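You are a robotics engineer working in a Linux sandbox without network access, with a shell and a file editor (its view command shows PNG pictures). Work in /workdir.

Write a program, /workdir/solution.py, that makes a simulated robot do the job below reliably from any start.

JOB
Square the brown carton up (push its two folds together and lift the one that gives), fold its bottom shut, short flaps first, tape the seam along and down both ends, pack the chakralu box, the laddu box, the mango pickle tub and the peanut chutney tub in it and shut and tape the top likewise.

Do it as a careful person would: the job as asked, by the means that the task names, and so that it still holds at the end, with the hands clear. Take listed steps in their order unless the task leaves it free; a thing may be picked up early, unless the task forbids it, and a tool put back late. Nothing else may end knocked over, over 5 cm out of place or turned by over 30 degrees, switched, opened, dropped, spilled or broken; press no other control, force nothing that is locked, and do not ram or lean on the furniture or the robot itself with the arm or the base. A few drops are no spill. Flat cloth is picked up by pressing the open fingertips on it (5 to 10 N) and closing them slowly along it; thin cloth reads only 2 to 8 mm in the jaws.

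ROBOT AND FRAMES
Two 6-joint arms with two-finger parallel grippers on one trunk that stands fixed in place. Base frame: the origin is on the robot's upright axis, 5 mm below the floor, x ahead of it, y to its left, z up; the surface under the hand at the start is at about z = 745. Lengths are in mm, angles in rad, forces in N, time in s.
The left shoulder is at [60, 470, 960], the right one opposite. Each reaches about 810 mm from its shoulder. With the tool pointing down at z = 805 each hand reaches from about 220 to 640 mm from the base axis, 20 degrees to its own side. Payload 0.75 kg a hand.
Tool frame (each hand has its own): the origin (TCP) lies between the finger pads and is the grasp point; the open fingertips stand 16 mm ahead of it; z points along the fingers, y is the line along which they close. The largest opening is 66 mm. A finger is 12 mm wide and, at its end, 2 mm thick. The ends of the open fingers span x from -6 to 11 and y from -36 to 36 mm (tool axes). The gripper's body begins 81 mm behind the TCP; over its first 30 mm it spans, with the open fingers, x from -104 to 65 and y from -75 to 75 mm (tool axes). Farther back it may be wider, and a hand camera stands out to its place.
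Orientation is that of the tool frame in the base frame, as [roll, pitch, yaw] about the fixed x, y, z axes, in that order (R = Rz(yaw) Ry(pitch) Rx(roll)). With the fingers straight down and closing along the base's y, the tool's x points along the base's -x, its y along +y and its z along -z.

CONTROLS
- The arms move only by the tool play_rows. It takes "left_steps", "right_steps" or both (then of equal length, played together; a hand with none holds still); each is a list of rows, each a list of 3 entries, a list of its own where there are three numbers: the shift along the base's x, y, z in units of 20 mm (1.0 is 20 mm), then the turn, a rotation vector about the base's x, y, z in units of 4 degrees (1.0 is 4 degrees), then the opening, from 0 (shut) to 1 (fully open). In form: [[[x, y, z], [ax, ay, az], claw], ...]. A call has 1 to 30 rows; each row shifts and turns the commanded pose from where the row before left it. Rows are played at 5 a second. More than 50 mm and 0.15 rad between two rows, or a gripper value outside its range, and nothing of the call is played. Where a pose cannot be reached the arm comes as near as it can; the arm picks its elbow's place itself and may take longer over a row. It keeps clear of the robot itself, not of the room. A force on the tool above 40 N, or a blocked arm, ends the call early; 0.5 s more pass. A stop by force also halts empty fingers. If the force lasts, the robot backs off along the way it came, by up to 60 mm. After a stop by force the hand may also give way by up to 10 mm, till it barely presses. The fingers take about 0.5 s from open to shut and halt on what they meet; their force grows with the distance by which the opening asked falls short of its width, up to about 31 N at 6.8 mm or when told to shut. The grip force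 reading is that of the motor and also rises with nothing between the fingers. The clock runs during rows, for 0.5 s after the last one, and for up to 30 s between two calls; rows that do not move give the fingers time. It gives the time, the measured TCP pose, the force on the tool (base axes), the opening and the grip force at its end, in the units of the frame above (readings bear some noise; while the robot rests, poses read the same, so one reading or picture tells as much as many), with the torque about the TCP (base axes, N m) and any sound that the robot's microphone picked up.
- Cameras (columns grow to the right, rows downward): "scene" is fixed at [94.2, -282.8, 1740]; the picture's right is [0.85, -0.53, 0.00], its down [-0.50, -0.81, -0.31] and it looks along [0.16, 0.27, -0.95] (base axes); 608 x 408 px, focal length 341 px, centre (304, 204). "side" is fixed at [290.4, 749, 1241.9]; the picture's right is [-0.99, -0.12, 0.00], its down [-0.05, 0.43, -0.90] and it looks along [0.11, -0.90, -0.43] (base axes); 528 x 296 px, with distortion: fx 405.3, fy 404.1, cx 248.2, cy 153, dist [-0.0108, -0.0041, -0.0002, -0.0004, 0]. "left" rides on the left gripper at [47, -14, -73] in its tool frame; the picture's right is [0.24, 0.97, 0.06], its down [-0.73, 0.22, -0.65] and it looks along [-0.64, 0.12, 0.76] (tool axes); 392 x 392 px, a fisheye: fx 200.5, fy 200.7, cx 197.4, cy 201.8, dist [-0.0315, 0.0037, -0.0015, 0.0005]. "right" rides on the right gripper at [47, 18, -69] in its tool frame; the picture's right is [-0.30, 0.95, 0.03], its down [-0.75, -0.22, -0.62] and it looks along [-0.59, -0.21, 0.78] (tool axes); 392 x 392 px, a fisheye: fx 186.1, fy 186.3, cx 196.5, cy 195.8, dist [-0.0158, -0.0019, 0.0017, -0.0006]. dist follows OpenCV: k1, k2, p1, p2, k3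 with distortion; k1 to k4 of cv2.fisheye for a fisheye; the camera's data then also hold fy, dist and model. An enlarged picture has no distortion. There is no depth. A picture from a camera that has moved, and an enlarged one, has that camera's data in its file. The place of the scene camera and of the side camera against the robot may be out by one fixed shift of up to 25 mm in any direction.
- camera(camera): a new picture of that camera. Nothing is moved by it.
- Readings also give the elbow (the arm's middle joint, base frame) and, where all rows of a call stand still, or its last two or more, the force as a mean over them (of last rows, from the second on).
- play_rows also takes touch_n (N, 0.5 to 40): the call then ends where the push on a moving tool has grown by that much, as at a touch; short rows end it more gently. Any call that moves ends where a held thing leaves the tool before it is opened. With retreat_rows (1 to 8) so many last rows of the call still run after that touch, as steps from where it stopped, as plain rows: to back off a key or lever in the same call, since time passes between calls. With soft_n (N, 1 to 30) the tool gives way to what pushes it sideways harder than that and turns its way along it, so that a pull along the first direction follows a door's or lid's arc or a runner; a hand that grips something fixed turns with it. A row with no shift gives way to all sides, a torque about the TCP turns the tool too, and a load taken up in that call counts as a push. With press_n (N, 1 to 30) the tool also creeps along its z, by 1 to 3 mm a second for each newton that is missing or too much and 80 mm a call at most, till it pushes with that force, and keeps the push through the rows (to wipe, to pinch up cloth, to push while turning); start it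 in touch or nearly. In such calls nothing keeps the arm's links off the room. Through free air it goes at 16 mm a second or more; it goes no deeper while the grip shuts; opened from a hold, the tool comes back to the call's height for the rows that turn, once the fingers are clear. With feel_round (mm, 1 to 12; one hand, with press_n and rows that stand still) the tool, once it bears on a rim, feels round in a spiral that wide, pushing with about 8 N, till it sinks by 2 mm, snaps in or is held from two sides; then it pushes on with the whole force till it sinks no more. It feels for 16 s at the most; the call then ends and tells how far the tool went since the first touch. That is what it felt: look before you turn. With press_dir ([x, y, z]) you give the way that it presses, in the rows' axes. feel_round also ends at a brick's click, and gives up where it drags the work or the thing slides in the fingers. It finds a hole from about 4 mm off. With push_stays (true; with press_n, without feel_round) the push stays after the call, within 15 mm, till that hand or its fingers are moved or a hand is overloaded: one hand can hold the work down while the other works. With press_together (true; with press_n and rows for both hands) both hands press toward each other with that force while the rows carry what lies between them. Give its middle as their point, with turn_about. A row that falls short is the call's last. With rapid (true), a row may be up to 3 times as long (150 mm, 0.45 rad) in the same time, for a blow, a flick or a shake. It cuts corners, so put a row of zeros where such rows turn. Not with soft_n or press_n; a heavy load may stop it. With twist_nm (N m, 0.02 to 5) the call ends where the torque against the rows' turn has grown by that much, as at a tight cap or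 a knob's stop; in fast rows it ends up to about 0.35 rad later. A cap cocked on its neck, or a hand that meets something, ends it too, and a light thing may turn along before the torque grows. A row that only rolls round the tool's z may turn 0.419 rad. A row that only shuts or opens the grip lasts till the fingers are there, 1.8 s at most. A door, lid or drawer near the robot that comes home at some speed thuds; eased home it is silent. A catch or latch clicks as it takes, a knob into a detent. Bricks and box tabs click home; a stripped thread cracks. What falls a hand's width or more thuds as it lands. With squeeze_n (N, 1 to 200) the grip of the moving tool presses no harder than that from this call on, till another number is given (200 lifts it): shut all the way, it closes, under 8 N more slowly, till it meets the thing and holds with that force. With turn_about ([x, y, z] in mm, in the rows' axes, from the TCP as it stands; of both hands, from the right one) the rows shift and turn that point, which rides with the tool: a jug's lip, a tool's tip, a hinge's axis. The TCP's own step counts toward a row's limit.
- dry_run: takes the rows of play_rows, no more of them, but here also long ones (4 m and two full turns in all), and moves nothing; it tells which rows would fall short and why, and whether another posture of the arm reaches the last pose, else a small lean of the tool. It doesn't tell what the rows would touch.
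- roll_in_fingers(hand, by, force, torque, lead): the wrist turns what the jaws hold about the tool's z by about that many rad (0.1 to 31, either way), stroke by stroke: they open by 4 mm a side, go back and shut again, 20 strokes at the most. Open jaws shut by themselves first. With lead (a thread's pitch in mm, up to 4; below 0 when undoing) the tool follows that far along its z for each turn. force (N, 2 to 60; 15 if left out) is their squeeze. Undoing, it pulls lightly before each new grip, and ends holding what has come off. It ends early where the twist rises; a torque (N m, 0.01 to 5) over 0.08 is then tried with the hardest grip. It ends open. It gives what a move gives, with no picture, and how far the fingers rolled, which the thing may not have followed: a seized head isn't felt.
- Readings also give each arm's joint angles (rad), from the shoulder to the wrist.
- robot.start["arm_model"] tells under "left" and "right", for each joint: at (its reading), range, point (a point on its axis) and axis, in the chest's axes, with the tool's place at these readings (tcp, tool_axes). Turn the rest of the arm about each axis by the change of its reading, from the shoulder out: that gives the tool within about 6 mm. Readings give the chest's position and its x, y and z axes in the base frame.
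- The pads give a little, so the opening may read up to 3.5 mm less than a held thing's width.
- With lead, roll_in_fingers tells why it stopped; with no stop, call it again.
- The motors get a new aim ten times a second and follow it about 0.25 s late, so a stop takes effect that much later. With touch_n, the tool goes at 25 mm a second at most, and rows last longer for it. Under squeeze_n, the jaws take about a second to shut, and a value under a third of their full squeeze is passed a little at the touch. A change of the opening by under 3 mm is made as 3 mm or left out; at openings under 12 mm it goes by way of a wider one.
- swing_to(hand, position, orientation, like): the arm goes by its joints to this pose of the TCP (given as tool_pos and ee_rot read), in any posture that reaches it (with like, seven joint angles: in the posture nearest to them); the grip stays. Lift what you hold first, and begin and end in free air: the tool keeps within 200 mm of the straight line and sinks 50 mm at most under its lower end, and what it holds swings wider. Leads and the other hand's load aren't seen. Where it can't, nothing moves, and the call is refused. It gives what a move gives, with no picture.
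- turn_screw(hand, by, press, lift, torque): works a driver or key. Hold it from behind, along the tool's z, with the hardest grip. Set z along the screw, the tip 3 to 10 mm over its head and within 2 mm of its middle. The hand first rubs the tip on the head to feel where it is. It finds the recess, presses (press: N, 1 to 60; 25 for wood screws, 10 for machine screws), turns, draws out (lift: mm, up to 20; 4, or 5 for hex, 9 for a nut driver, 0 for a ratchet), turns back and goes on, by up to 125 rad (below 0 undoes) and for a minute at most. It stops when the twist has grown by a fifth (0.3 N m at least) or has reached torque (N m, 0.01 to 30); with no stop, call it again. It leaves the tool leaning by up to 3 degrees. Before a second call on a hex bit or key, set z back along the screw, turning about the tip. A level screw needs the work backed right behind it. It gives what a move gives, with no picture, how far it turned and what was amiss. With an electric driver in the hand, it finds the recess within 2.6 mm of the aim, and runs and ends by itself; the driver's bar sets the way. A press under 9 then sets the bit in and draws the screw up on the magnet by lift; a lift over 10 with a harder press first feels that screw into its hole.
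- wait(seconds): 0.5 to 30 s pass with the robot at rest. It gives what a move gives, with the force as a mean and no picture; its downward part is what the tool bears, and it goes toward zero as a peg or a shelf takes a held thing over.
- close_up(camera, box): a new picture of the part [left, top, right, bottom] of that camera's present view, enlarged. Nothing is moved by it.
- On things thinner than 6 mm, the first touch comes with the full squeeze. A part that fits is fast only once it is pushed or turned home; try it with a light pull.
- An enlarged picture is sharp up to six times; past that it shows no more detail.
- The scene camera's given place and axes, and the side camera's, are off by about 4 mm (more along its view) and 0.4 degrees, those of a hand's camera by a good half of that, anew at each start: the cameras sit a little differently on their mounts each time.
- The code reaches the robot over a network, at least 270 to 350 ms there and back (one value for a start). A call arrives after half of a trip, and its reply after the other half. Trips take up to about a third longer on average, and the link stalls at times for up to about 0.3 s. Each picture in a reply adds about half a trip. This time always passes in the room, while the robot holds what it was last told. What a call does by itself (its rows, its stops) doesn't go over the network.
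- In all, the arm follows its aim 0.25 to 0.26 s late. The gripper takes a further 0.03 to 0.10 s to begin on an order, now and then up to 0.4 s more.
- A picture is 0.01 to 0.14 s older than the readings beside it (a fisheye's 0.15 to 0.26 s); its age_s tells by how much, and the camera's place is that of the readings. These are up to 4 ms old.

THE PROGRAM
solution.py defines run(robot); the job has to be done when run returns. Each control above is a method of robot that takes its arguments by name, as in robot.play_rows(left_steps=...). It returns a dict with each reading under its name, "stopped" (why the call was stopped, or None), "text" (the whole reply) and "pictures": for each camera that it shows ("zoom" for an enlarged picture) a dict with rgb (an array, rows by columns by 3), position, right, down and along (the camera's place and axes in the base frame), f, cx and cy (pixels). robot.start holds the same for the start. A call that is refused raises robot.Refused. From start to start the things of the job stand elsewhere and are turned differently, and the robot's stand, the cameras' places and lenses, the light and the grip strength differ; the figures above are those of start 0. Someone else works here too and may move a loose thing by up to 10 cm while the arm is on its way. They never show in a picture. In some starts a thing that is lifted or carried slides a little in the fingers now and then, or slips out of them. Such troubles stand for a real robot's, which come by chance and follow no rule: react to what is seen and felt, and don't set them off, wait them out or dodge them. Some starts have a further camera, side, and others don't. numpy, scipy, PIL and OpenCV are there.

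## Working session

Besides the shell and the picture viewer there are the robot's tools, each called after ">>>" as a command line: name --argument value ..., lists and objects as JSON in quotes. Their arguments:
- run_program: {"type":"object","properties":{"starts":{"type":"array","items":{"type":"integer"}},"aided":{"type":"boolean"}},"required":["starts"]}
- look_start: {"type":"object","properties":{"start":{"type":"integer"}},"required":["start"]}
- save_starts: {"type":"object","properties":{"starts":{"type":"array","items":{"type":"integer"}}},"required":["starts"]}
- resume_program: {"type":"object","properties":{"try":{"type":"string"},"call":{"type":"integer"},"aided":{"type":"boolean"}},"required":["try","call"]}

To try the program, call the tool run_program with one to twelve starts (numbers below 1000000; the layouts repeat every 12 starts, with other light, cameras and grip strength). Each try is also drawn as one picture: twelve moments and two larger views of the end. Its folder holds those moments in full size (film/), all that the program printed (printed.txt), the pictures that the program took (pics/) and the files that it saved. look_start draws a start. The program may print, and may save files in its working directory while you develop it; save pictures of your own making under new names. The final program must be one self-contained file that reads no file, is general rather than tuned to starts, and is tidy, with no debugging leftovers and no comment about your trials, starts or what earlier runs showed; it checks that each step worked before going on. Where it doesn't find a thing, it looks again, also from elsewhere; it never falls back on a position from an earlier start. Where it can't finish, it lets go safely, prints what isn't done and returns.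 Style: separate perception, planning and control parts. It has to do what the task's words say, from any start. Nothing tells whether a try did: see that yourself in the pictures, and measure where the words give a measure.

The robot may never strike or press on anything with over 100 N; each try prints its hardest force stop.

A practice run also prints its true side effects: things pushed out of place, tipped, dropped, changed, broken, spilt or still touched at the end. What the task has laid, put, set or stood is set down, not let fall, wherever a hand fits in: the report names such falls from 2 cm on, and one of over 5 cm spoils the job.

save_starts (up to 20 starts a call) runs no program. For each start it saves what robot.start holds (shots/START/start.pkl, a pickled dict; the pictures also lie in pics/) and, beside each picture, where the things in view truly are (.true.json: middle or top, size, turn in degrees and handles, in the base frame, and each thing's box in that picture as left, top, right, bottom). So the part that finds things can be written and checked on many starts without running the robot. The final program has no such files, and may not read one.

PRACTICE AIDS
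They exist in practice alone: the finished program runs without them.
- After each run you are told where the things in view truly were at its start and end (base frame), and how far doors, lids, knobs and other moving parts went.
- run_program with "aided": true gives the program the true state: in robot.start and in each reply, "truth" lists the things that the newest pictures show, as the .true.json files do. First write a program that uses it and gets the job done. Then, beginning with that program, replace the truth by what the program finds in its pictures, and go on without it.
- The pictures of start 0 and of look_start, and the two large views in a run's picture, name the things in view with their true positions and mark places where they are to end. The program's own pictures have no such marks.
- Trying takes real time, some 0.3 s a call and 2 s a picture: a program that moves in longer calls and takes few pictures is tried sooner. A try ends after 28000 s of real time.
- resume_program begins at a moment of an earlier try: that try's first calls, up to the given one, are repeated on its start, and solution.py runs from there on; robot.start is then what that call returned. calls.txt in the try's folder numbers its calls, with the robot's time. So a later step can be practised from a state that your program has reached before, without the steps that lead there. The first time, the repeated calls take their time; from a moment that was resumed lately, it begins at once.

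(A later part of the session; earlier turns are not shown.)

```bash
cd /workdir; cat s/h_job.py
```

```text
# =========================================================================== job

def station(x, y, yaw):
    return BASE.moved((x, y, 0), yaw)


def best_of(plan, cases):
    """The ways that plan gives for the first of the cases that is good enough, or else for the best one."""
    best, best_merit, failure = None, -np.inf, NoRoom('there is no free place')
    for case in cases:
        try:
            ways = plan(*case)
        except NoRoom as error:
            failure = error
            continue
        merit = min(way.merit for way in ways)
        if merit > best_merit:
            best, best_merit = ways, merit
        if merit > 10:
            break
    if best is None:
        raise failure
    return best


class Worker:
    """What the steps of the job have in common: looking for things, getting at them, and moving them."""
    MIDDLE, TAPING, ASIDE = station(421, -110, -57.5), station(410, -176, -51.5), station(407, 40, -82)

    def __init__(self, robot):
        self.rig = Rig(robot)
        self.room, (self.left, self.right) = self.rig.room, self.rig.hands
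        self.eyes, self.things = Eyes(robot, self.room), self.room.things
        self.load, self.gun_home, self.gun_place, self.outcomes = None, None, None, []

    @property
    def carton(self):
        return self.things['carton']

    def nearest_hand(self, point):
        return min(self.rig.hands, key=lambda hand: math.dist(point, hand.arm.shoulder))

    def views_from(self, hand, postures):
        """The joint readings and the hand camera's view in each of the postures."""
        views = []
        for posture in postures:
            self.rig.travel(hand, posture, 1.0)
            self.rig.wait()
            views.append((hand.joints, self.eyes.from_hand(hand)))
        self.rig.park(hand)
        return views

    def seek(self, name, *guesses):
        """Finds a thing: where it is guessed to be, else anywhere in the scene camera's view, else with the hands' cameras."""
        if isinstance(guesses[0], Gun):
            guesses = [resting for guess in guesses for resting in guess.restings(self.room.table)]
        if self.eyes.find(name, *guesses):
            return
        self.rig.park(*(hand for hand in self.rig.hands if not hand.held))
        if self.eyes.scan(name, guesses, self.eyes.tiles()) and self.eyes.find(name, self.things[name]):
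            return
        if 'carton' in self.things and self.carton.encloses(guesses[0]) and self.things.get(name) is guesses[0]:
            return  # it was let go in the carton, whose walls hide it
        for middle in [guesses[0].origin] + self.eyes.TILES:
            hand = next((self.rig.hands[hand is self.left] for hand in self.rig.hands if hand.held), self.nearest_hand(middle))
            with self.room.wary():
                views = self.views_from(hand, self.room.viewpoints(hand, middle, 2, distances=(330, 400)))
            if self.eyes.scan(name, guesses, [(middle, view) for _, view in views]):
                return
        raise Failed(f'the {name} is nowhere to be seen')

    def find_carton(self):
        """Sees which of the outcomes the last handling of the carton has had."""
        self.seek('carton', *self.outcomes or [self.carton])
        self.outcomes = []

    def has_moved(self, name, before):
        """Finds a thing again. If someone has moved the gun from its place, it belongs where they left it."""
        self.seek(name, before)
        moved = not self.things[name].near(before, 8, 4)
        if moved and isinstance(before, Gun) and before.near(self.gun_home, 20, 10):
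            self.gun_home = self.things[name]
        return moved

    def look_round(self):
        """Finds again whatever seems to have moved, and tells whether anything has."""
        return any([self.has_moved(name, self.things[name]) for name in self.eyes.moved_things()])

    def approach(self, plan):
        """Takes the hands to the beginning of the ways that plan gives. What is in the way is set aside first."""
        for _ in range(6):
            ways = plan()
            blockers = sorted(name for way in ways for name in way.blockers)
            if blockers:
                try:
                    self.set_aside(blockers[0], ways)
                except NoRoom:
                    with self.room.leaving(blockers[0]):
                        return self.approach(plan)
                continue
            for way in ways:
                self.rig.travel(way.hand, way.path[0], way.poses('ready')[0].grip)
            if not self.look_round() and all(np.allclose(way.hand.aim, way.path[0]) for way in ways):
                return ways
        raise Failed('the way could not be cleared')

    def hover(self, name, plan):
        """Takes a hand to just above a thing, by a way that is told in the thing's frame, and sees that it is still there."""
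        def in_place():
            self.rig.wait()
            return self.eyes.locate(name, [(self.eyes.from_hand(way.hand), way.frame)], 20, 9, sure=0.35) and self.things[name].near(way.frame, 10, 6)

        for _ in range(3):
            way, = self.approach(plan)
            if in_place():
                way.frame = self.things[name]
                self.rig.arrive([way], 'over', 50, within=1.5)
                if in_place():
                    return way
                self.rig.perform([way], 'ready', 60)
            self.rig.park()
            self.has_moved(name, way.frame)
        raise Failed(f'the {name} was not seen under the hand')

    def grasp(self, name, plan):
        """Shuts a hand on a thing and lifts it."""
        way = self.hover(name, plan)
        hand, thing = way.hand, way.frame
        self.rig.perform([way], 'reach', 40)
        if hand.tool.origin[2] > hand.goal.origin[2] + 8:
            raise Failed(f'the fingers did not get down beside the {name}')
        del self.things[name]
        self.load, hand.held, hand.weight = (name, way), way.poses('reach')[0].inner(thing), 0.0
        self.rig.jaws(hand, 0.0, squeeze_n=thing.SQUEEZE)
        self.rig.wait()
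        if hand.has_lost_hold:
            raise Failed(f'the jaws missed the {name}')
        hand.weight = 0.6 * thing.WEIGHT * way.lifts
        self.rig.perform([way], 'lift', 55, 20)
        hand.weight /= 0.6
        return way

    def release(self):
        """Opens the jaws that hold the load, and takes it to rest where it is."""
        name, way = self.load
        hand = way.hand
        thing = hand.tool.outer(hand.held)
        self.things[name] = thing.restings(self.room.table + 2 * CARD * self.carton.encloses(thing))[0]
        self.load, hand.held = None, None
        self.rig.jaws(hand, way.poses('ready')[0].grip)
        self.rig.jaws(hand, hand.grip, squeeze_n=200)

    def put_back(self):
        """Sets the load down where it was taken from."""
        name, way = self.load
        hand, poses = way.hand, way.poses('lift')
        strides = [hand.goal.strides(pose, 25, 10) for pose in poses]
        if min(strides) > 1:
            self.rig.travel(hand, hand.arm.posture(poses[-1], way.path[-1]))
        else:
            poses = poses[:1 + strides.index(1)]
        hand.weight *= 0.6
        self.rig.trace({hand: poses[::-1]}, 55, 20)
        self.release()
        self.rig.perform([way], 'ready', 60)
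        self.rig.park()
        self.seek(name, self.things[name])

    def withdraw(self):
        """After a failure: frees the hands, puts back what they hold, and parks them."""
        name = self.load and self.load[0]
        for hand in self.rig.hands:
            thing = hand.held and hand.tool.outer(hand.held)
            if thing and (hand.has_lost_hold or thing.lies_flat and thing.solid().lowest() < self.room.table + 12):
                self.release()
        for hand in self.rig.hands:
            self.rig.back_off(hand)
        self.rig.park(*(hand for hand in self.rig.hands if not hand.held))
        if self.load:
            self.put_back()
        elif name:
            self.seek(name, self.things[name])

    def move(self, name, plan):
        """Grasps a loose thing, takes it along the way that plan gives, and sees where it has got to."""
        with self.room.leaving(name):
            way = self.grasp(name, plan)
        self.rig.perform([way], 'carry', 60)
        self.release()
        self.rig.perform([way], 'leave', 60)
        self.rig.park()
        self.seek(name, self.things[name], way.frame)

    def lay_gun_flat(self):
        """Takes a gun that has slipped back to where it was taken from, if it can. If it lies on its face, it is stood up first."""
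        def plan(goal):
            gun, handle = self.things['tape gun'], vec(-70, -17, 0)
            up, turn = gun.axes[2], wrap(goal.yaw - gun.yaw)
            if up[2] < -0.5:
                choices = [goal], [handle], (72, -72), (turn, 0), [0]
            else:
                choices = [goal], [Gun.ROLL + 34 * up - 2 * UP], [math.copysign(55, -up[1])], (turn, turn - math.copysign(360, turn)), (0, 55)
            return [self.room.choose(self.nearest_hand(gun.origin), gun, laying_the_gun_down, [gun], [self.room.table], *choices, (0, 0.4, -0.4), (1, -1),
                                     touching=['tape gun'], takes=gun)]

        for _ in range(4):
            fallen, place = self.things['tape gun'], self.gun_place
            if fallen.lies_flat:
                return
            nearby = place.moved((fallen.origin - place.origin) * (1, 1, 0), fallen.yaw - place.yaw)
            goals = [(goal,) for about, turns in ((place, (0, -30, -60)), (nearby, (0, -45, 45)))
                     for goal in itertools.islice(self.free_places('tape gun', turns, about), 0, 300, 7)]
            self.move('tape gun', lambda: best_of(plan, goals))
        raise Failed('the tape gun could not be laid flat')

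    def shift(self, name, goals):
        """Moves a loose thing to the first of the goals that suits. Goods are lifted a little; the gun is drawn over the table."""
        def plan(goal):
            thing = self.things[name]
            lift, hand = 55 * isinstance(thing, Good), self.nearest_hand(thing.origin)
            return [self.room.choose(hand, thing, shifting, [thing.inner(goal)], [lift], grasps_of(thing, (0, 26, -20)), touching=[name], takes=thing)]

        self.move(name, lambda: best_of(plan, [(goal,) for goal in goals]))

    def make_handy(self, name, plan, carton):
        """Shifts a thing if it lies awkwardly for the way that plan gives for it, with the carton standing so."""
        def handy(thing):
            try:
                way, = plan(thing)
            except NoRoom:
                return False
            way.hemmed(Room.gaps(way.swept, {'carton': carton.solid()}))
            return way.ease > 0.1 and way.gap > 3

        if not handy(self.things[name]):
            self.shift(name, list(itertools.islice(filter(handy, self.free_places(name, (0, 15, -15, 30, -30))), 6)))

    def take(self, name, plan):
        """Grasps a thing. If what is in the way cannot be set aside, the thing is first drawn away from it."""
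        with contextlib.suppress(NoRoom):
            self.make_handy(name, plan, self.carton)
        with contextlib.suppress(NoRoom):
            return self.grasp(name, lambda: plan(self.things[name]))
        with self.room.leaving(*self.room.loose):
            self.make_handy(name, plan, self.carton)
            return self.grasp(name, lambda: plan(self.things[name]))

    def free_places(self, name, turns=(0,), about=None):
        """Places to which a loose thing may go, nearest first. It comes no nearer to the table's edge than is known to be safe."""
        thing, solids = about or self.things[name], self.room.solids(name, 'table').values()
        places = (thing.moved(rot(UP, azimuth) @ X * distance, turn) for distance in range(0, 310, 30) for turn in turns
                  for azimuth in range(0, 360, 30 if distance else 360))
        return (place for place in places if place.origin[0] > min(thing.origin[0] - 1, 360)
                and min(solid.distance(place.rim()).min() for solid in solids) > (35 if about or isinstance(thing, Good) else 15))

    def set_aside(self, name, ways):
        if self.load:
            raise NoRoom(f'the {name} is in the way')
        swept = np.vstack([way.swept for way in ways])
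        self.rig.park()
        places = (place for place in self.free_places(name) if (place.solid().distance(swept[:, :3]) - swept[:, 3]).min() > 20
                  and np.linalg.norm((place.rim() - self.MIDDLE.origin)[:, :2], axis=1).min() > 240)
        self.shift(name, list(itertools.islice(places, 24)))

    def carry(self, goals):
        """Takes the carton between both hands to the first of the goals that suits.
        A goal is a station, a roll about the carton's length, and a lift."""
        def plan(goal, roll, lift):
            stages = moving_carton(self.carton, goal, roll, lift)
            sweeps = np.insert(np.vstack([stage.rim() for stage in stages[2:]]), 3, 2.0, axis=1)
            pairs, ways = (0, 180, -20, 160, 20, 200, -40, 140, 40, 220)[:10 if roll else 2], []
            for hand in (self.right, self.left):
                leans = (0.24,) if roll else (0.8, 1.2) if hand is self.right and self.carton.flaps.any() else (0.24, 0.3)
                ways.append(self.room.choose(hand, BASE, clasping, [stages], [-hand.side], [27 if roll else 41], pairs, leans, (0.2, 0.0), sweeps=sweeps))
            ways[0].stages = stages
            return ways

        ways = self.approach(lambda: best_of(plan, goals))
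        first, *_, last = ways[0].stages
        self.outcomes = [last, first.but(origin=last.origin, axes=rot(UP, last.yaw - first.yaw) @ first.axes).rested(self.room.table), first]
        self.rig.perform(ways, 'press', 30)
        self.rig.perform(ways, 'carry', 40, 18)
        self.things['carton'] = last
        self.rig.perform(ways, 'leave', 30)
        self.find_carton()
        self.rig.park()

    def bring(self, goal):
        """Has the carton stand at a station, with the end that is to be worked on uppermost."""
        aim = goal
        for moves in range(7):
            if self.carton.roll:
                rolls = (-90, 90) if abs(self.carton.roll) == 180 else (-self.carton.roll,)
                self.carry([(station(*place), roll, lift) for lift in (14, 48) for place in ROLLING for roll in rolls])
            elif goal is None or self.carton.near(goal, max(8, 5 + 2 * moves), 2.5):
                return
            else:
                self.carry([(aim, 0, 0), (goal, 0, 0)])
                aim = goal.moved(np.clip(aim.origin - self.carton.origin, -7, 7))  # the soft arms fall short
        raise Failed('the carton could not be brought to its place')

    def with_room(self, action, *arguments):
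        """Does something. If there is no room for it, the carton is moved out of the way."""
        try:
            action(*arguments)
        except NoRoom:
            if self.carton.skew < 78:
                raise
            self.bring(self.ASIDE)
            action(*arguments)


ROLLING = [(415, -30, -70), (415, -30, -80), (415, -30, -90), (440, -30, -80), (390, -30, -80)]


class Job(Worker):
    """The steps of the job. Each of them checks its result, and is tried anew if it fails."""
    TRIES = 8

    def __init__(self, robot):
        super().__init__(robot)
        self.tried, self.packed = 0, []
        self.todo = [('find the carton and calibrate the arms', self.calibrate), ('find the other things', self.survey),
                     ('square the carton up', self.square), *self.shutting('bottom'), ('turn the carton over', self.turn_over),
                     *((f'pack the {name}', self.pack, name) for name in GOODS), *self.shutting('top'), ('put the tape gun back', self.tidy)]

    def shutting(self, end):
        return [(f"fold the {end}'s short flaps", self.fold_short_flaps), (f"fold the {end}'s far flap", self.fold_far_flap),
                (f"fold the {end}'s near flap", self.fold_near_flap), (f'tape the {end}', self.tape)]

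    def do(self):
        while self.todo and self.attempt(*self.todo[0]):
            self.todo.pop(0)
        if self.todo:
            self.attempt('let go', self.withdraw)
        print('Not done: ' + '; '.join(step[0] for step in self.todo) + '.' if self.todo else 'The carton is packed and taped.')

    def attempt(self, title, step, *arguments):
        for self.tried in range(self.TRIES):
            try:
                if self.tried:
                    self.recover()
                step(*arguments)
                return True
            except Failed as failure:
                print(f'Trying to {title}: {failure}.')
        return False

    def recover(self):
        self.withdraw()
        if self.gun_home:
            self.find_carton()
            self.look_round()
            self.with_room(self.lay_gun_flat)

    def calibrate(self):
        """Finds the flat carton, and from both hands' views of it how the arms, the cameras and the table truly stand."""
        for hand in self.rig.hands:
            self.rig.swing(hand, hand.aim)
        self.rig.park()
        self.eyes.locate('leaflet', [(self.eyes.overhead(vec(720, 0, 850)[None], 420), Leaflet((690, 0, TABLE), rot(UP, -90)))], 280, 180)
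        flat = Carton((410, -40, 0), rot(UP, -90) @ rot(X, 90), Carton.FLAT)
        self.seek('carton', *(flat.rested(TABLE + rise) for rise in (0, -13, 13, -26, 26)))
        shots = {hand.calibration: self.views_from(hand, self.room.viewpoints(hand, self.carton.origin, 14)) for hand in self.rig.hands}
        (carton, offsets, calibrations), counts = calibrate(self.carton, self.eyes.around([self.carton], 40), shots)
        if counts[:, 0].sum() < 0.85 * counts[:, 1].sum():
            raise Failed('the views of the carton do not agree')
        self.things['carton'], self.eyes.offsets, self.room.table = carton, offsets, carton.solid().lowest()
        self.left.calibration, self.right.calibration = calibrations

    def survey(self):
        if 'leaflet' in self.things:
            self.eyes.find('leaflet', self.things['leaflet'].rested(self.room.table))
        tiles = self.eyes.tiles()
        for name, thing in {'tape gun': Gun(BASE.origin, BASE.axes), **GOODS}.items():
            guess = self.MIDDLE.outer(thing).rested(self.room.table)
            self.seek(name, self.things[name] if self.eyes.scan(name, [guess], tiles) else guess)
        self.gun_home = self.gun_place = self.things['tape gun']

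    def square(self):
        def plan(v, drift):
            wall = station(*self.carton.point(-WIDTH / 2 * vec(cos(self.carton.skew), sin(self.carton.skew), 0))[:2], self.carton.yaw).moved(UP * self.room.table)
            rise = (0, -1.2, 1.5)[self.tried % 3]
            return [self.room.choose(hand, wall, squaring, [-hand.side], [self.carton.skew], [v], [drift], [rise], (-1, 1), touching=('carton', 'table'))
                    for hand in self.rig.hands]

        def tip(way):
            return way.frame.local(way.hand.tool.point(Pose.TIP))

        def span():
            return math.dist(*map(tip, ways))

        def standing(skew):
            fold = ways[0].phases['raise'][-1].point(Pose.TIP)[0]
            return ways[0].frame.outer(self.carton.but(origin=X * (fold + END + WIDTH / 2 * cos(skew)), axes=rot(X, 90), skew=skew)).rested(self.room.table)

        rig = self.rig
        if self.carton.skew > 78:
            return
        ways = self.approach(lambda: best_of(plan, itertools.product((-15, 15, -40, 40), (60, 30, 0))))
        self.outcomes = [standing(skew) for skew in (88, 78, 98, 66, 54, 42, 30, 15, Carton.FLAT)]
        rig.perform(ways, 'lower', 30)
        rig.feel({way.hand: -1.5 * UP for way in ways})
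        for way in ways:
            way.frame = way.frame.moved(UP * tip(way)[2])
        rig.perform(ways, 'hover', 40)
        rig.arrive(ways, 'level', 20, within=0.6)
        rig.feel({way.hand: 1.5 * way.hand.side * way.frame.axes[:, 0] for way in ways})
        for way in ways:
            way.frame = way.frame.moved(way.frame.axes[:, 0] * (tip(way) - way.phases['squeeze'][0].point(Pose.TIP))[0])
        rig.perform(ways, 'squeeze', 20)
        if self.carton.skew < 25 and span() < LENGTH + WIDTH - 35:
            raise Failed('a fingertip slid off its fold')
        rig.perform(ways, 'lift', 40)
        if self.carton.skew < 25 and span() > LENGTH + WIDTH - 6:
            rig.trace({way.hand: way.poses('ready', 'hover', 'level', 'squeeze', 'lift')[::-1] for way in ways}, 40)
            raise Failed('the folds did not part')
        rig.perform(ways, 'raise', 40)
        rig.perform(ways, 'hold', 40)
        self.things['carton'] = standing(88)
        rig.perform(ways, 'give way', 100)
        rig.park(self.left)
        rig.perform(ways, 'bend', 40)
        rig.wait(2)
        rig.perform(ways, 'leave', 30)
        rig.park()
        self.find_carton()
        if self.carton.skew < 78:
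            raise Failed('the carton has sprung back')

    def check_flaps(self, flaps, expected, least):
        self.outcomes = [self.carton.folded(flaps, expected), self.carton]
        self.things['carton'] = self.outcomes[0]
        self.rig.park()
        self.find_carton()
        angles = self.eyes.flap_angles(*flaps)
        if min(angles) < least:
            self.things['carton'] = self.carton.folded(flaps, angles)
            raise Failed('a flap has sprung back')
        self.things['carton'] = self.carton.folded(flaps, expected)

    def fold_short_flaps(self):
        """Folds both short flaps right in, and holds them there till they have lost their spring."""
        self.bring(self.MIDDLE)
        ways = self.approach(lambda: [self.room.choose(hand, self.carton, folding_a_short_flap, [-hand.side], (1, -1), (0, 0.15, -0.15, 0.3, -0.3))
                                      for hand in self.rig.hands])
        self.rig.perform(ways, 'fold', 30)
        self.rig.wait(25)
        self.rig.perform(ways, 'leave', 30)
        self.check_flaps([LEFT, RIGHT], 80, least=68)

    def fold_far_flap(self):
        rig = self.rig
        self.bring(self.MIDDLE)
        push, wedge = self.approach(lambda: [self.room.choose(self.left, self.carton, folding_the_far_flap, (1, -1), (0, -0.15, -0.3)),
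                                             self.room.choose(self.right, self.carton, wedging_the_short_flaps)])
        rig.perform([wedge], 'lower', 50)
        rig.perform([wedge], 'wedge', 15)
        rig.jaws(self.right, 1.0)
        rig.perform([push], 'fold', 12)
        rig.jaws(self.right, 0.4)
        rig.perform([wedge], 'leave', 100)
        rig.wait(15)
        rig.perform([push], 'leave', 40)
        self.check_flaps([FAR], 52, least=40)

    def fold_near_flap(self):
        rig = self.rig
        self.bring(self.MIDDLE)
        push, brace = ways = self.approach(lambda: [self.room.choose(self.right, self.carton, folding_the_near_flap, (1, -1)),
                                                    self.room.choose(self.left, self.carton, bracing_the_far_wall, (1, -1), (-0.45, -0.35))])
        rig.perform(ways, 'touch', 30)
        (stand,), outward, lean = brace.poses('touch'), self.carton.axes[:, 1], 0.0
        for pose in push.poses('fold'):
            lean = np.clip(lean + (self.left.tool.origin - stand.origin) @ outward, -3, 25)  # the soft arm must not yield
            rig.trace({self.right: [pose], self.left: [stand.moved(-lean * outward)]}, 8)
        rig.wait(15)
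        rig.perform(ways, 'leave', 30)
        self.check_flaps([NEAR], 52, least=38)

    def tape_wall(self, stops):
        """Presses the tape on a wall at one stop after another, till three lengths of it have been heard to come off the roll.
        It is pressed little harder than that takes, as the gun yields in the fingers."""
        def press(force):
            pose = stop.moved(-min(force, 3) * outward).but(push=(stop.push[0], force * outward @ stop.axes))
            rig.trace({self.right: [pose] * 3}, 20, 12)
            return rig.heard.count('rip')

        rig, forces = self.rig, range(3, 12)
        rig.heard, outward = '', self.carton.axes[:, 0] * np.sign(self.carton.local(stops[0].origin)[0])
        for stop in stops:
            rips = press(0)
            enough = next((force for force in forces if press(force) > rips), None)
            if enough:
                forces = range(enough, min(enough + 3, 12))
            if press(0) >= 3:
                return

    def lay_tape(self):
        """Makes one pass with the gun, while the other hand holds the flaps down."""
        def rolling():
            return self.room.choose(self.right, self.carton, taping, [self.right.held], range(12, 31, 3))

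        rig, rise = self.rig, UP * (0, 0, -4, 4)[self.tried % 4]
        _, holder = self.approach(lambda: [rolling(), self.room.choose(self.left, self.carton, holding_the_flaps_down, (1, -1), (-28, -35))])
        rig.perform([holder], 'hold', 30)
        loose, shut = self.carton, self.carton.folded([NEAR, RIGHT, FAR, LEFT], 90)
        if not self.eyes.locate('carton', [(self.eyes.around([shut], 40), shut)], 25, 8, sure=0.42):
            raise Failed('the flaps did not go down')
        self.things['carton'] = self.carton.but(flaps=loose.flaps)
        self.right.held = self.eyes.held_gun(self.right)
        roller = rolling()
        self.tape_wall([stop.moved(rise) for stop in roller.poses('right end')])
        rig.heard = ''
        rig.perform([roller], 'first half', 20, 12)
        if rig.heard.count('rip') < 2:
            raise Failed('no tape was heard to come off the roll')
        self.things['carton'] = self.carton.but(flaps=shut.flaps)
        rig.perform([holder], 'give way', 35)
        rig.perform([roller], 'second half', 20, 12)
        rig.perform([roller], 'corner', 20, 12)
        self.tape_wall([stop.moved(rise) for stop in roller.poses('left end')])
        rig.perform([roller], 'cut', 40, 15)
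        rig.perform([holder], 'leave', 80)

    def is_taped(self):
        if not self.eyes.taped(self.eyes.around([self.carton]), [(u, 0, LONG_HINGE + CARD / 2) for u in range(-102, 103, 6)]):
            return False
        for hand in self.rig.hands:
            end = -hand.side
            postures = self.room.viewpoints(hand, self.carton.point((end * END, 0, 30)), 1, self.carton.yaw + 90 + 90 * end + vec(0, -25, 25), (25, 40), (150, 190))
            for _, view in self.views_from(hand, postures):
                if not self.eyes.taped(view, [(end * END, 0, z) for z in range(1, 45, 3)]):
                    return False
        return True

    def tape(self):
        def lifting(gun):
            return [self.room.choose(self.right, gun, lifting_the_gun, (1, -1), (0, 30, -30), (0, -60, 60, -120), (0, -60, 60), touching=['tape gun'], takes=gun)]

        if self.carton.flaps[0].min() == 90 and self.is_taped():
            return
        self.with_room(self.make_handy, 'tape gun', lifting, self.carton.but(origin=self.TAPING.origin, axes=self.TAPING.axes).rested(self.room.table))
        self.bring(self.TAPING)
        self.gun_place = self.take('tape gun', lifting).frame
        self.lay_tape()
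        self.rig.park(self.left)
        self.put_back()
        self.find_carton()
        if not self.is_taped():
            raise Failed('the tape does not run all the way')

    def turn_over(self):
        if self.carton.flaps[0].any():
            self.things['carton'] = self.carton.flipped()
        self.bring(None)

    def put_in(self, name):
        good = self.things[name]
        hand = self.nearest_hand(good.origin)

        def put():
            return best_of(lambda column, row: [self.room.choose(hand, self.carton, putting_in, [good], [hand.side], [column], [row])],
                           free_slots(good, self.packed))

        self.bring(station(407, 80 * hand.side, 4 * hand.side - 90) if good.is_tub else station(403, 37 * hand.side, 10 * hand.side - 90))
        put()
        self.take(name, lambda thing: [self.room.choose(hand, thing, picking_up, grasps_of(thing), touching=[name])])
        way, = self.approach(put)
        self.rig.perform([way], 'lower', 40)
        self.release()
        self.rig.trace({hand: [pose.but(grip=1.0) for pose in way.poses('lower')[::-1]]}, 60)
        self.rig.park()
        self.find_carton()
        self.seek(name, self.things[name])

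    def pack(self, name):
        if not self.carton.encloses(self.things[name]):
            self.put_in(name)
        if not self.carton.encloses(self.things[name]):
            raise Failed(f'the {name} lies outside the carton')
        self.packed.append(self.carton.inner(self.things.pop(name)))

    def tidy(self):
        """Draws the gun back to where it was, in stages if need be."""
        self.look_round()
        for _ in range(5):
            gun, home = self.things['tape gun'], self.gun_home
            if gun.near(home, 25, 14):
                return
            goals = [home.moved(share * (gun.origin - home.origin), share * wrap(gun.yaw - home.yaw)) for share in (0, 0.25, 0.5, 0.7)]
            self.bring(self.MIDDLE)
            self.shift('tape gun', goals)
        raise Failed('the tape gun is not where it was')


def run(robot):
    Job(robot).do()
```

```bash
cd /workdir && head -230 runs/097_start66/log.txt | cut -c1-200 | head -150
```

```text
#0 == find the carton and calibrate the arms t 0.0 wall 0 cpu 0
#6   see leaflet [660.2  68.7 745. ] -93.9 [83, 119] r280
#7   see carton [427.    7.7 764.2] -113.1 roll 90 skew 2 [196, 199] r40
#114    [4033, 4035] [-10.3 -13.5 -13.7   0.2  -0.4   0.1   0.3  -0.1  -0.2  -0.1   0.8   3.2   1.2  -0.6  -0.8   0.   -0.2   0.8   2.5   4.9  -0.    0.1  -0.    0.6  -0.3  -0.4  -2.2   1.1  -1.2  -0.
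   0.3  -1.9  -2.   -1.2  -0.1   0.3   0. ] table 746.7
#114 == find the other things t 219.6 wall 144 cpu 6
#115   see leaflet [650.8  59.3 746.7] -93.9 [83, 119] r40
#121   see tape [ 549.2 -311.2  775.7] 48.1 [160, 173] r260
#122   see tape [ 549.2 -311.2  775.7] 48.1 [152, 173] r40
#122   see chakralu [492.7 274.5 766.8] 6.3 | err [ 0.7 -2.5  1.8] 0.3 tilt 0 [88, 88] r260
#123   see chakralu [492.7 274.3 766.9] 6.3 | err [ 0.7 -2.7  1.9] 0.3 tilt 0 [92, 92] r40
#123   see laddu [307.  264.1 765.6] 13.0 | err [ 0.  -1.9  2.6] -0.0 tilt 0 [72, 84] r260
#124   see laddu [307.  263.9 765.7] 13.1 | err [ 0.  -2.1  2.7] 0.1 tilt 0 [79, 88] r40
#124   see mango [ 347.7 -255.3  765.2] -57.5 | err [-1.3 -1.3  1.2] -0.0 tilt 0 [73, 73] r260
#125   see mango [ 347.5 -255.1  765.2] -57.5 | err [-1.5 -1.1  1.2] -0.0 tilt 0 [73, 73] r40
#125   see peanut [ 304.5 -375.9  765.3] -57.5 | err [-1.5 -0.9  1.3] 0.0 tilt 0 [64, 65] r260
#126   see peanut [ 304.5 -375.9  765.2] -57.5 | err [-1.5 -0.9  1.2] 0.0 tilt 0 [63, 65] r40
#126 == square the carton up t 219.6 wall 258 cpu 26
#129  at ['over', 'reach', 'lift'] l  0.21
#131   see chakralu [492.1 274.6 766.9] 6.3 | err [ 0.1 -2.4  1.9] 0.3 tilt 0 [92, 92] r20
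#132      over l [ 1.1 -1.4  0.9] F5 w66
#135   see chakralu [492.4 274.7 766.9] 6.3 | err [ 0.4 -2.3  1.9] 0.3 tilt 0 [96, 96] r20
#136      reach l [-0.4 -0.4 -0.8] F5 w66
#139      lift l [-1.  -0.1 -1.5] F8 w56
#140      carry l [ 0.3  0.8 -0.8] F4 w56
#143      leave l [ 0.2  0.6 -1.3] F7 w66
#146   see chakralu [538.9 353.3 766.8] 6.9 | err [ 0.9 -2.7  1.8] -0.1 tilt 0 [92, 92] r40
#148    moved_things ['peanut chutney tub']
#149   see peanut chutney tub NOT FOUND [0, 14] r40
#150   see peanut chutney tub NOT FOUND [0, 29] r150
#157   see peanut [ 304.6 -376.   765.3] -57.5 | err [-1.4 -1.   1.3] 0.0 tilt 0 [65, 65] r260
#158   see peanut [ 304.5 -375.9  765.2] -57.5 | err [-1.5 -0.9  1.2] 0.0 tilt 0 [63, 65] r40
#160    moved_things ['peanut chutney tub']
#161   see peanut chutney tub NOT FOUND [4, 19] r40
#162   see peanut chutney tub NOT FOUND [0, 29] r150
#169   see peanut [ 304.5 -376.   765.3] -57.5 | err [-1.5 -1.   1.3] 0.0 tilt 0 [65, 65] r260
#170   see peanut [ 304.5 -375.9  765.2] -57.5 | err [-1.5 -0.9  1.2] 0.0 tilt 0 [64, 65] r40
#172    moved_things ['peanut chutney tub']
#173   see peanut chutney tub NOT FOUND [0, 14] r40
#174   see peanut chutney tub NOT FOUND [0, 29] r150
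#181   see peanut [ 304.6 -376.   765.3] -57.5 | err [-1.4 -1.   1.3] 0.0 tilt 0 [65, 65] r260
#182   see peanut [ 304.5 -375.9  765.2] -57.5 | err [-1.5 -0.9  1.2] 0.0 tilt 0 [63, 65] r40
#184    moved_things ['peanut chutney tub']
#185   see peanut chutney tub NOT FOUND [0, 0] r40
#186   see peanut chutney tub NOT FOUND [0, 0] r150
#193   see peanut [ 304.5 -376.   765.3] -57.5 | err [-1.5 -1.   1.3] 0.0 tilt 0 [65, 65] r260
#194   see peanut [ 304.5 -375.9  765.2] -57.5 | err [-1.5 -0.9  1.2] 0.0 tilt 0 [64, 65] r40
#196    moved_things ['peanut chutney tub']
#197   see peanut chutney tub NOT FOUND [0, 11] r40
#198   see peanut chutney tub NOT FOUND [0, 28] r150
#205   see peanut [ 304.5 -376.   765.3] -57.5 | err [-1.5 -1.   1.3] 0.0 tilt 0 [65, 65] r260
#206   see peanut [ 304.5 -375.9  765.2] -57.5 | err [-1.5 -0.9  1.2] 0.0 tilt 0 [63, 65] r40
#208    moved_things ['peanut chutney tub']
#209   see peanut chutney tub NOT FOUND [0, 14] r40
#210   see peanut chutney tub NOT FOUND [0, 29] r150
#217   see peanut [ 304.5 -376.   765.3] -57.5 | err [-1.5 -1.   1.3] 0.0 tilt 0 [65, 65] r260
#218   see peanut [ 304.5 -375.9  765.2] -57.5 | err [-1.5 -0.9  1.2] 0.0 tilt 0 [64, 65] r40
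#218 !! Trying to square the carton up: the way could not be cleared.
#223   see carton [422.8  -2.8 752.9] -113.1 roll 90 skew 2 [221, 221] r40
#226    moved_things ['peanut chutney tub']
#227   see peanut chutney tub NOT FOUND [0, 0] r40
#228   see peanut chutney tub NOT FOUND [0, 0] r150
#235   see peanut [ 304.5 -375.9  765.3] -57.5 | err [-1.5 -0.9  1.3] 0.0 tilt 0 [65, 65] r260
#236   see peanut [ 304.5 -375.9  765.2] -57.5 | err [-1.5 -0.9  1.2] 0.0 tilt 0 [64, 65] r40
#238    moved_things ['peanut chutney tub']
#239   see peanut chutney tub NOT FOUND [0, 14] r40
#240   see peanut chutney tub NOT FOUND [0, 29] r150
#247   see peanut [ 304.5 -376.   765.3] -57.5 | err [-1.5 -1.   1.3] 0.0 tilt 0 [65, 65] r260
#248   see peanut [ 304.5 -375.9  765.2] -57.5 | err [-1.5 -0.9  1.2] 0.0 tilt 0 [64, 65] r40
#250    moved_things ['peanut chutney tub']
#251   see peanut chutney tub NOT FOUND [0, 0] r40
#252   see peanut chutney tub NOT FOUND [0, 6] r150
#259   see peanut [ 304.5 -376.   765.3] -57.5 | err [-1.5 -1.   1.3] 0.0 tilt 0 [65, 65] r260
#260   see peanut [ 304.5 -375.9  765.2] -57.5 | err [-1.5 -0.9  1.2] 0.0 tilt 0 [63, 65] r40
#262    moved_things ['peanut chutney tub']
#263   see peanut chutney tub NOT FOUND [0, 14] r40
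#264   see peanut chutney tub NOT FOUND [0, 29] r150
#271   see peanut [ 304.5 -376.   765.3] -57.5 | err [-1.5 -1.   1.3] 0.0 tilt 0 [65, 65] r260
#272   see peanut [ 304.5 -375.9  765.2] -57.5 | err [-1.5 -0.9  1.2] 0.0 tilt 0 [64, 65] r40
#274    moved_things ['peanut chutney tub']
#275   see peanut chutney tub NOT FOUND [0, 14] r40
#276   see peanut chutney tub NOT FOUND [0, 30] r150
#283   see peanut [ 304.5 -376.   765.3] -57.5 | err [-1.5 -1.   1.3] 0.0 tilt 0 [65, 65] r260
#284   see peanut [ 304.5 -375.9  765.2] -57.5 | err [-1.5 -0.9  1.2] 0.0 tilt 0 [63, 65] r40
#286    moved_things ['peanut chutney tub']
#287   see peanut chutney tub NOT FOUND [0, 14] r40
#288   see peanut chutney tub NOT FOUND [0, 29] r150
#295   see peanut [ 304.5 -376.   765.3] -57.5 | err [-1.5 -1.   1.3] 0.0 tilt 0 [65, 65] r260
#296   see peanut [ 304.5 -375.9  765.2] -57.5 | err [-1.5 -0.9  1.2] 0.0 tilt 0 [64, 65] r40
#296 !! Trying to square the carton up: the way could not be cleared.
#301   see carton [422.8  -2.8 752.9] -113.1 roll 90 skew 2 [221, 221] r40
#304    moved_things ['peanut chutney tub']
#305   see peanut chutney tub NOT FOUND [0, 10] r40
#306   see peanut chutney tub NOT FOUND [0, 28] r150
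#313   see peanut [ 304.5 -376.   765.3] -57.5 | err [-1.5 -1.   1.3] 0.0 tilt 0 [65, 65] r260
#314   see peanut [ 304.5 -375.9  765.2] -57.5 | err [-1.5 -0.9  1.2] 0.0 tilt 0 [64, 65] r40
#316    moved_things ['peanut chutney tub']
#317   see peanut chutney tub NOT FOUND [0, 0] r40
#318   see peanut chutney tub NOT FOUND [0, 0] r150
#325   see peanut [ 304.5 -376.   765.3] -57.5 | err [-1.5 -1.   1.3] 0.0 tilt 0 [65, 65] r260
#326   see peanut [ 304.5 -375.9  765.2] -57.5 | err [-1.5 -0.9  1.2] 0.0 tilt 0 [64, 65] r40
#328    moved_things ['peanut chutney tub']
#329   see peanut chutney tub NOT FOUND [0, 0] r40
#330   see peanut chutney tub NOT FOUND [0, 30] r150
#337   see peanut [ 304.5 -376.   765.3] -57.5 | err [-1.5 -1.   1.3] 0.0 tilt 0 [65, 65] r260
#338   see peanut [ 304.5 -375.9  765.2] -57.5 | err [-1.5 -0.9  1.2] 0.0 tilt 0 [64, 65] r40
#340    moved_things ['peanut chutney tub']
#341   see peanut chutney tub NOT FOUND [0, 14] r40
#342   see peanut chutney tub NOT FOUND [0, 28] r150
#349   see peanut [ 304.5 -376.   765.3] -57.5 | err [-1.5 -1.   1.3] 0.0 tilt 0 [65, 65] r260
#350   see peanut [ 304.5 -375.9  765.2] -57.5 | err [-1.5 -0.9  1.2] 0.0 tilt 0 [65, 65] r40
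#352    moved_things ['peanut chutney tub']
#353   see peanut chutney tub NOT FOUND [0, 0] r40
#354   see peanut chutney tub NOT FOUND [0, 30] r150
#361   see peanut [ 304.5 -376.   765.3] -57.5 | err [-1.5 -1.   1.3] 0.0 tilt 0 [65, 65] r260
#362   see peanut [ 304.5 -375.9  765.2] -57.5 | err [-1.5 -0.9  1.2] 0.0 tilt 0 [64, 65] r40
#364    moved_things ['peanut chutney tub']
#365   see peanut chutney tub NOT FOUND [0, 36] r40
#366   see peanut chutney tub NOT FOUND [0, 6] r150
#373   see peanut [ 304.5 -376.   765.3] -57.5 | err [-1.5 -1.   1.3] 0.0 tilt 0 [65, 65] r260
#374   see peanut [ 304.5 -375.9  765.2] -57.5 | err [-1.5 -0.9  1.2] 0.0 tilt 0 [63, 65] r40
#374 !! Trying to square the carton up: the way could not be cleared.
#379   see carton [422.8  -2.8 752.9] -113.1 roll 90 skew 2 [221, 221] r40
#382    moved_things ['peanut chutney tub']
#383   see peanut chutney tub NOT FOUND [0, 13] r40
#384   see peanut chutney tub NOT FOUND [0, 23] r150
#391   see peanut [ 304.5 -376.   765.3] -57.5 | err [-1.5 -1.   1.3] 0.0 tilt 0 [65, 65] r260
#392   see peanut [ 304.5 -375.9  765.2] -57.5 | err [-1.5 -0.9  1.2] 0.0 tilt 0 [63, 65] r40
#394    moved_things ['peanut chutney tub']
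#395   see peanut chutney tub NOT FOUND [0, 11] r40
#396   see peanut chutney tub NOT FOUND [0, 6] r150
#403   see peanut [ 304.5 -376.   765.3] -57.5 | err [-1.5 -1.   1.3] 0.0 tilt 0 [65, 65] r260
#404   see peanut [ 304.5 -375.9  765.2] -57.5 | err [-1.5 -0.9  1.2] 0.0 tilt 0 [64, 65] r40
#406    moved_things ['peanut chutney tub']
#407   see peanut chutney tub NOT FOUND [0, 14] r40
#408   see peanut chutney tub NOT FOUND [0, 29] r150
#415   see peanut [ 304.5 -376.   765.3] -57.5 | err [-1.5 -1.   1.3] 0.0 tilt 0 [65, 65] r260
#416   see peanut [ 304.5 -375.9  765.2] -57.5 | err [-1.5 -0.9  1.2] 0.0 tilt 0 [64, 65] r40
#418    moved_things ['peanut chutney tub']
#419   see peanut chutney tub NOT FOUND [0, 0] r40
#420   see peanut chutney tub NOT FOUND [0, 6] r150
#427   see peanut [ 304.5 -376.   765.3] -57.5 | err [-1.5 -1.   1.3] 0.0 tilt 0 [65, 65] r260
#428   see peanut [ 304.5 -375.9  765.2] -57.5 | err [-1.5 -0.9  1.2] 0.0 tilt 0 [64, 65] r40
#430    moved_things ['peanut chutney tub']
#431   see peanut chutney tub NOT FOUND [0, 12] r40
#432   see peanut chutney tub NOT FOUND [0, 28] r150
#439   see peanut [ 304.5 -376.   765.3] -57.5 | err [-1.5 -1.   1.3] 0.0 tilt 0 [64, 65] r260
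#440   see peanut [ 304.5 -375.9  765.2] -57.5 | err [-1.5 -0.9  1.2] 0.0 tilt 0 [64, 65] r40
#442    moved_things ['peanut chutney tub']
#443   see peanut chutney tub NOT FOUND [0, 0] r40
```

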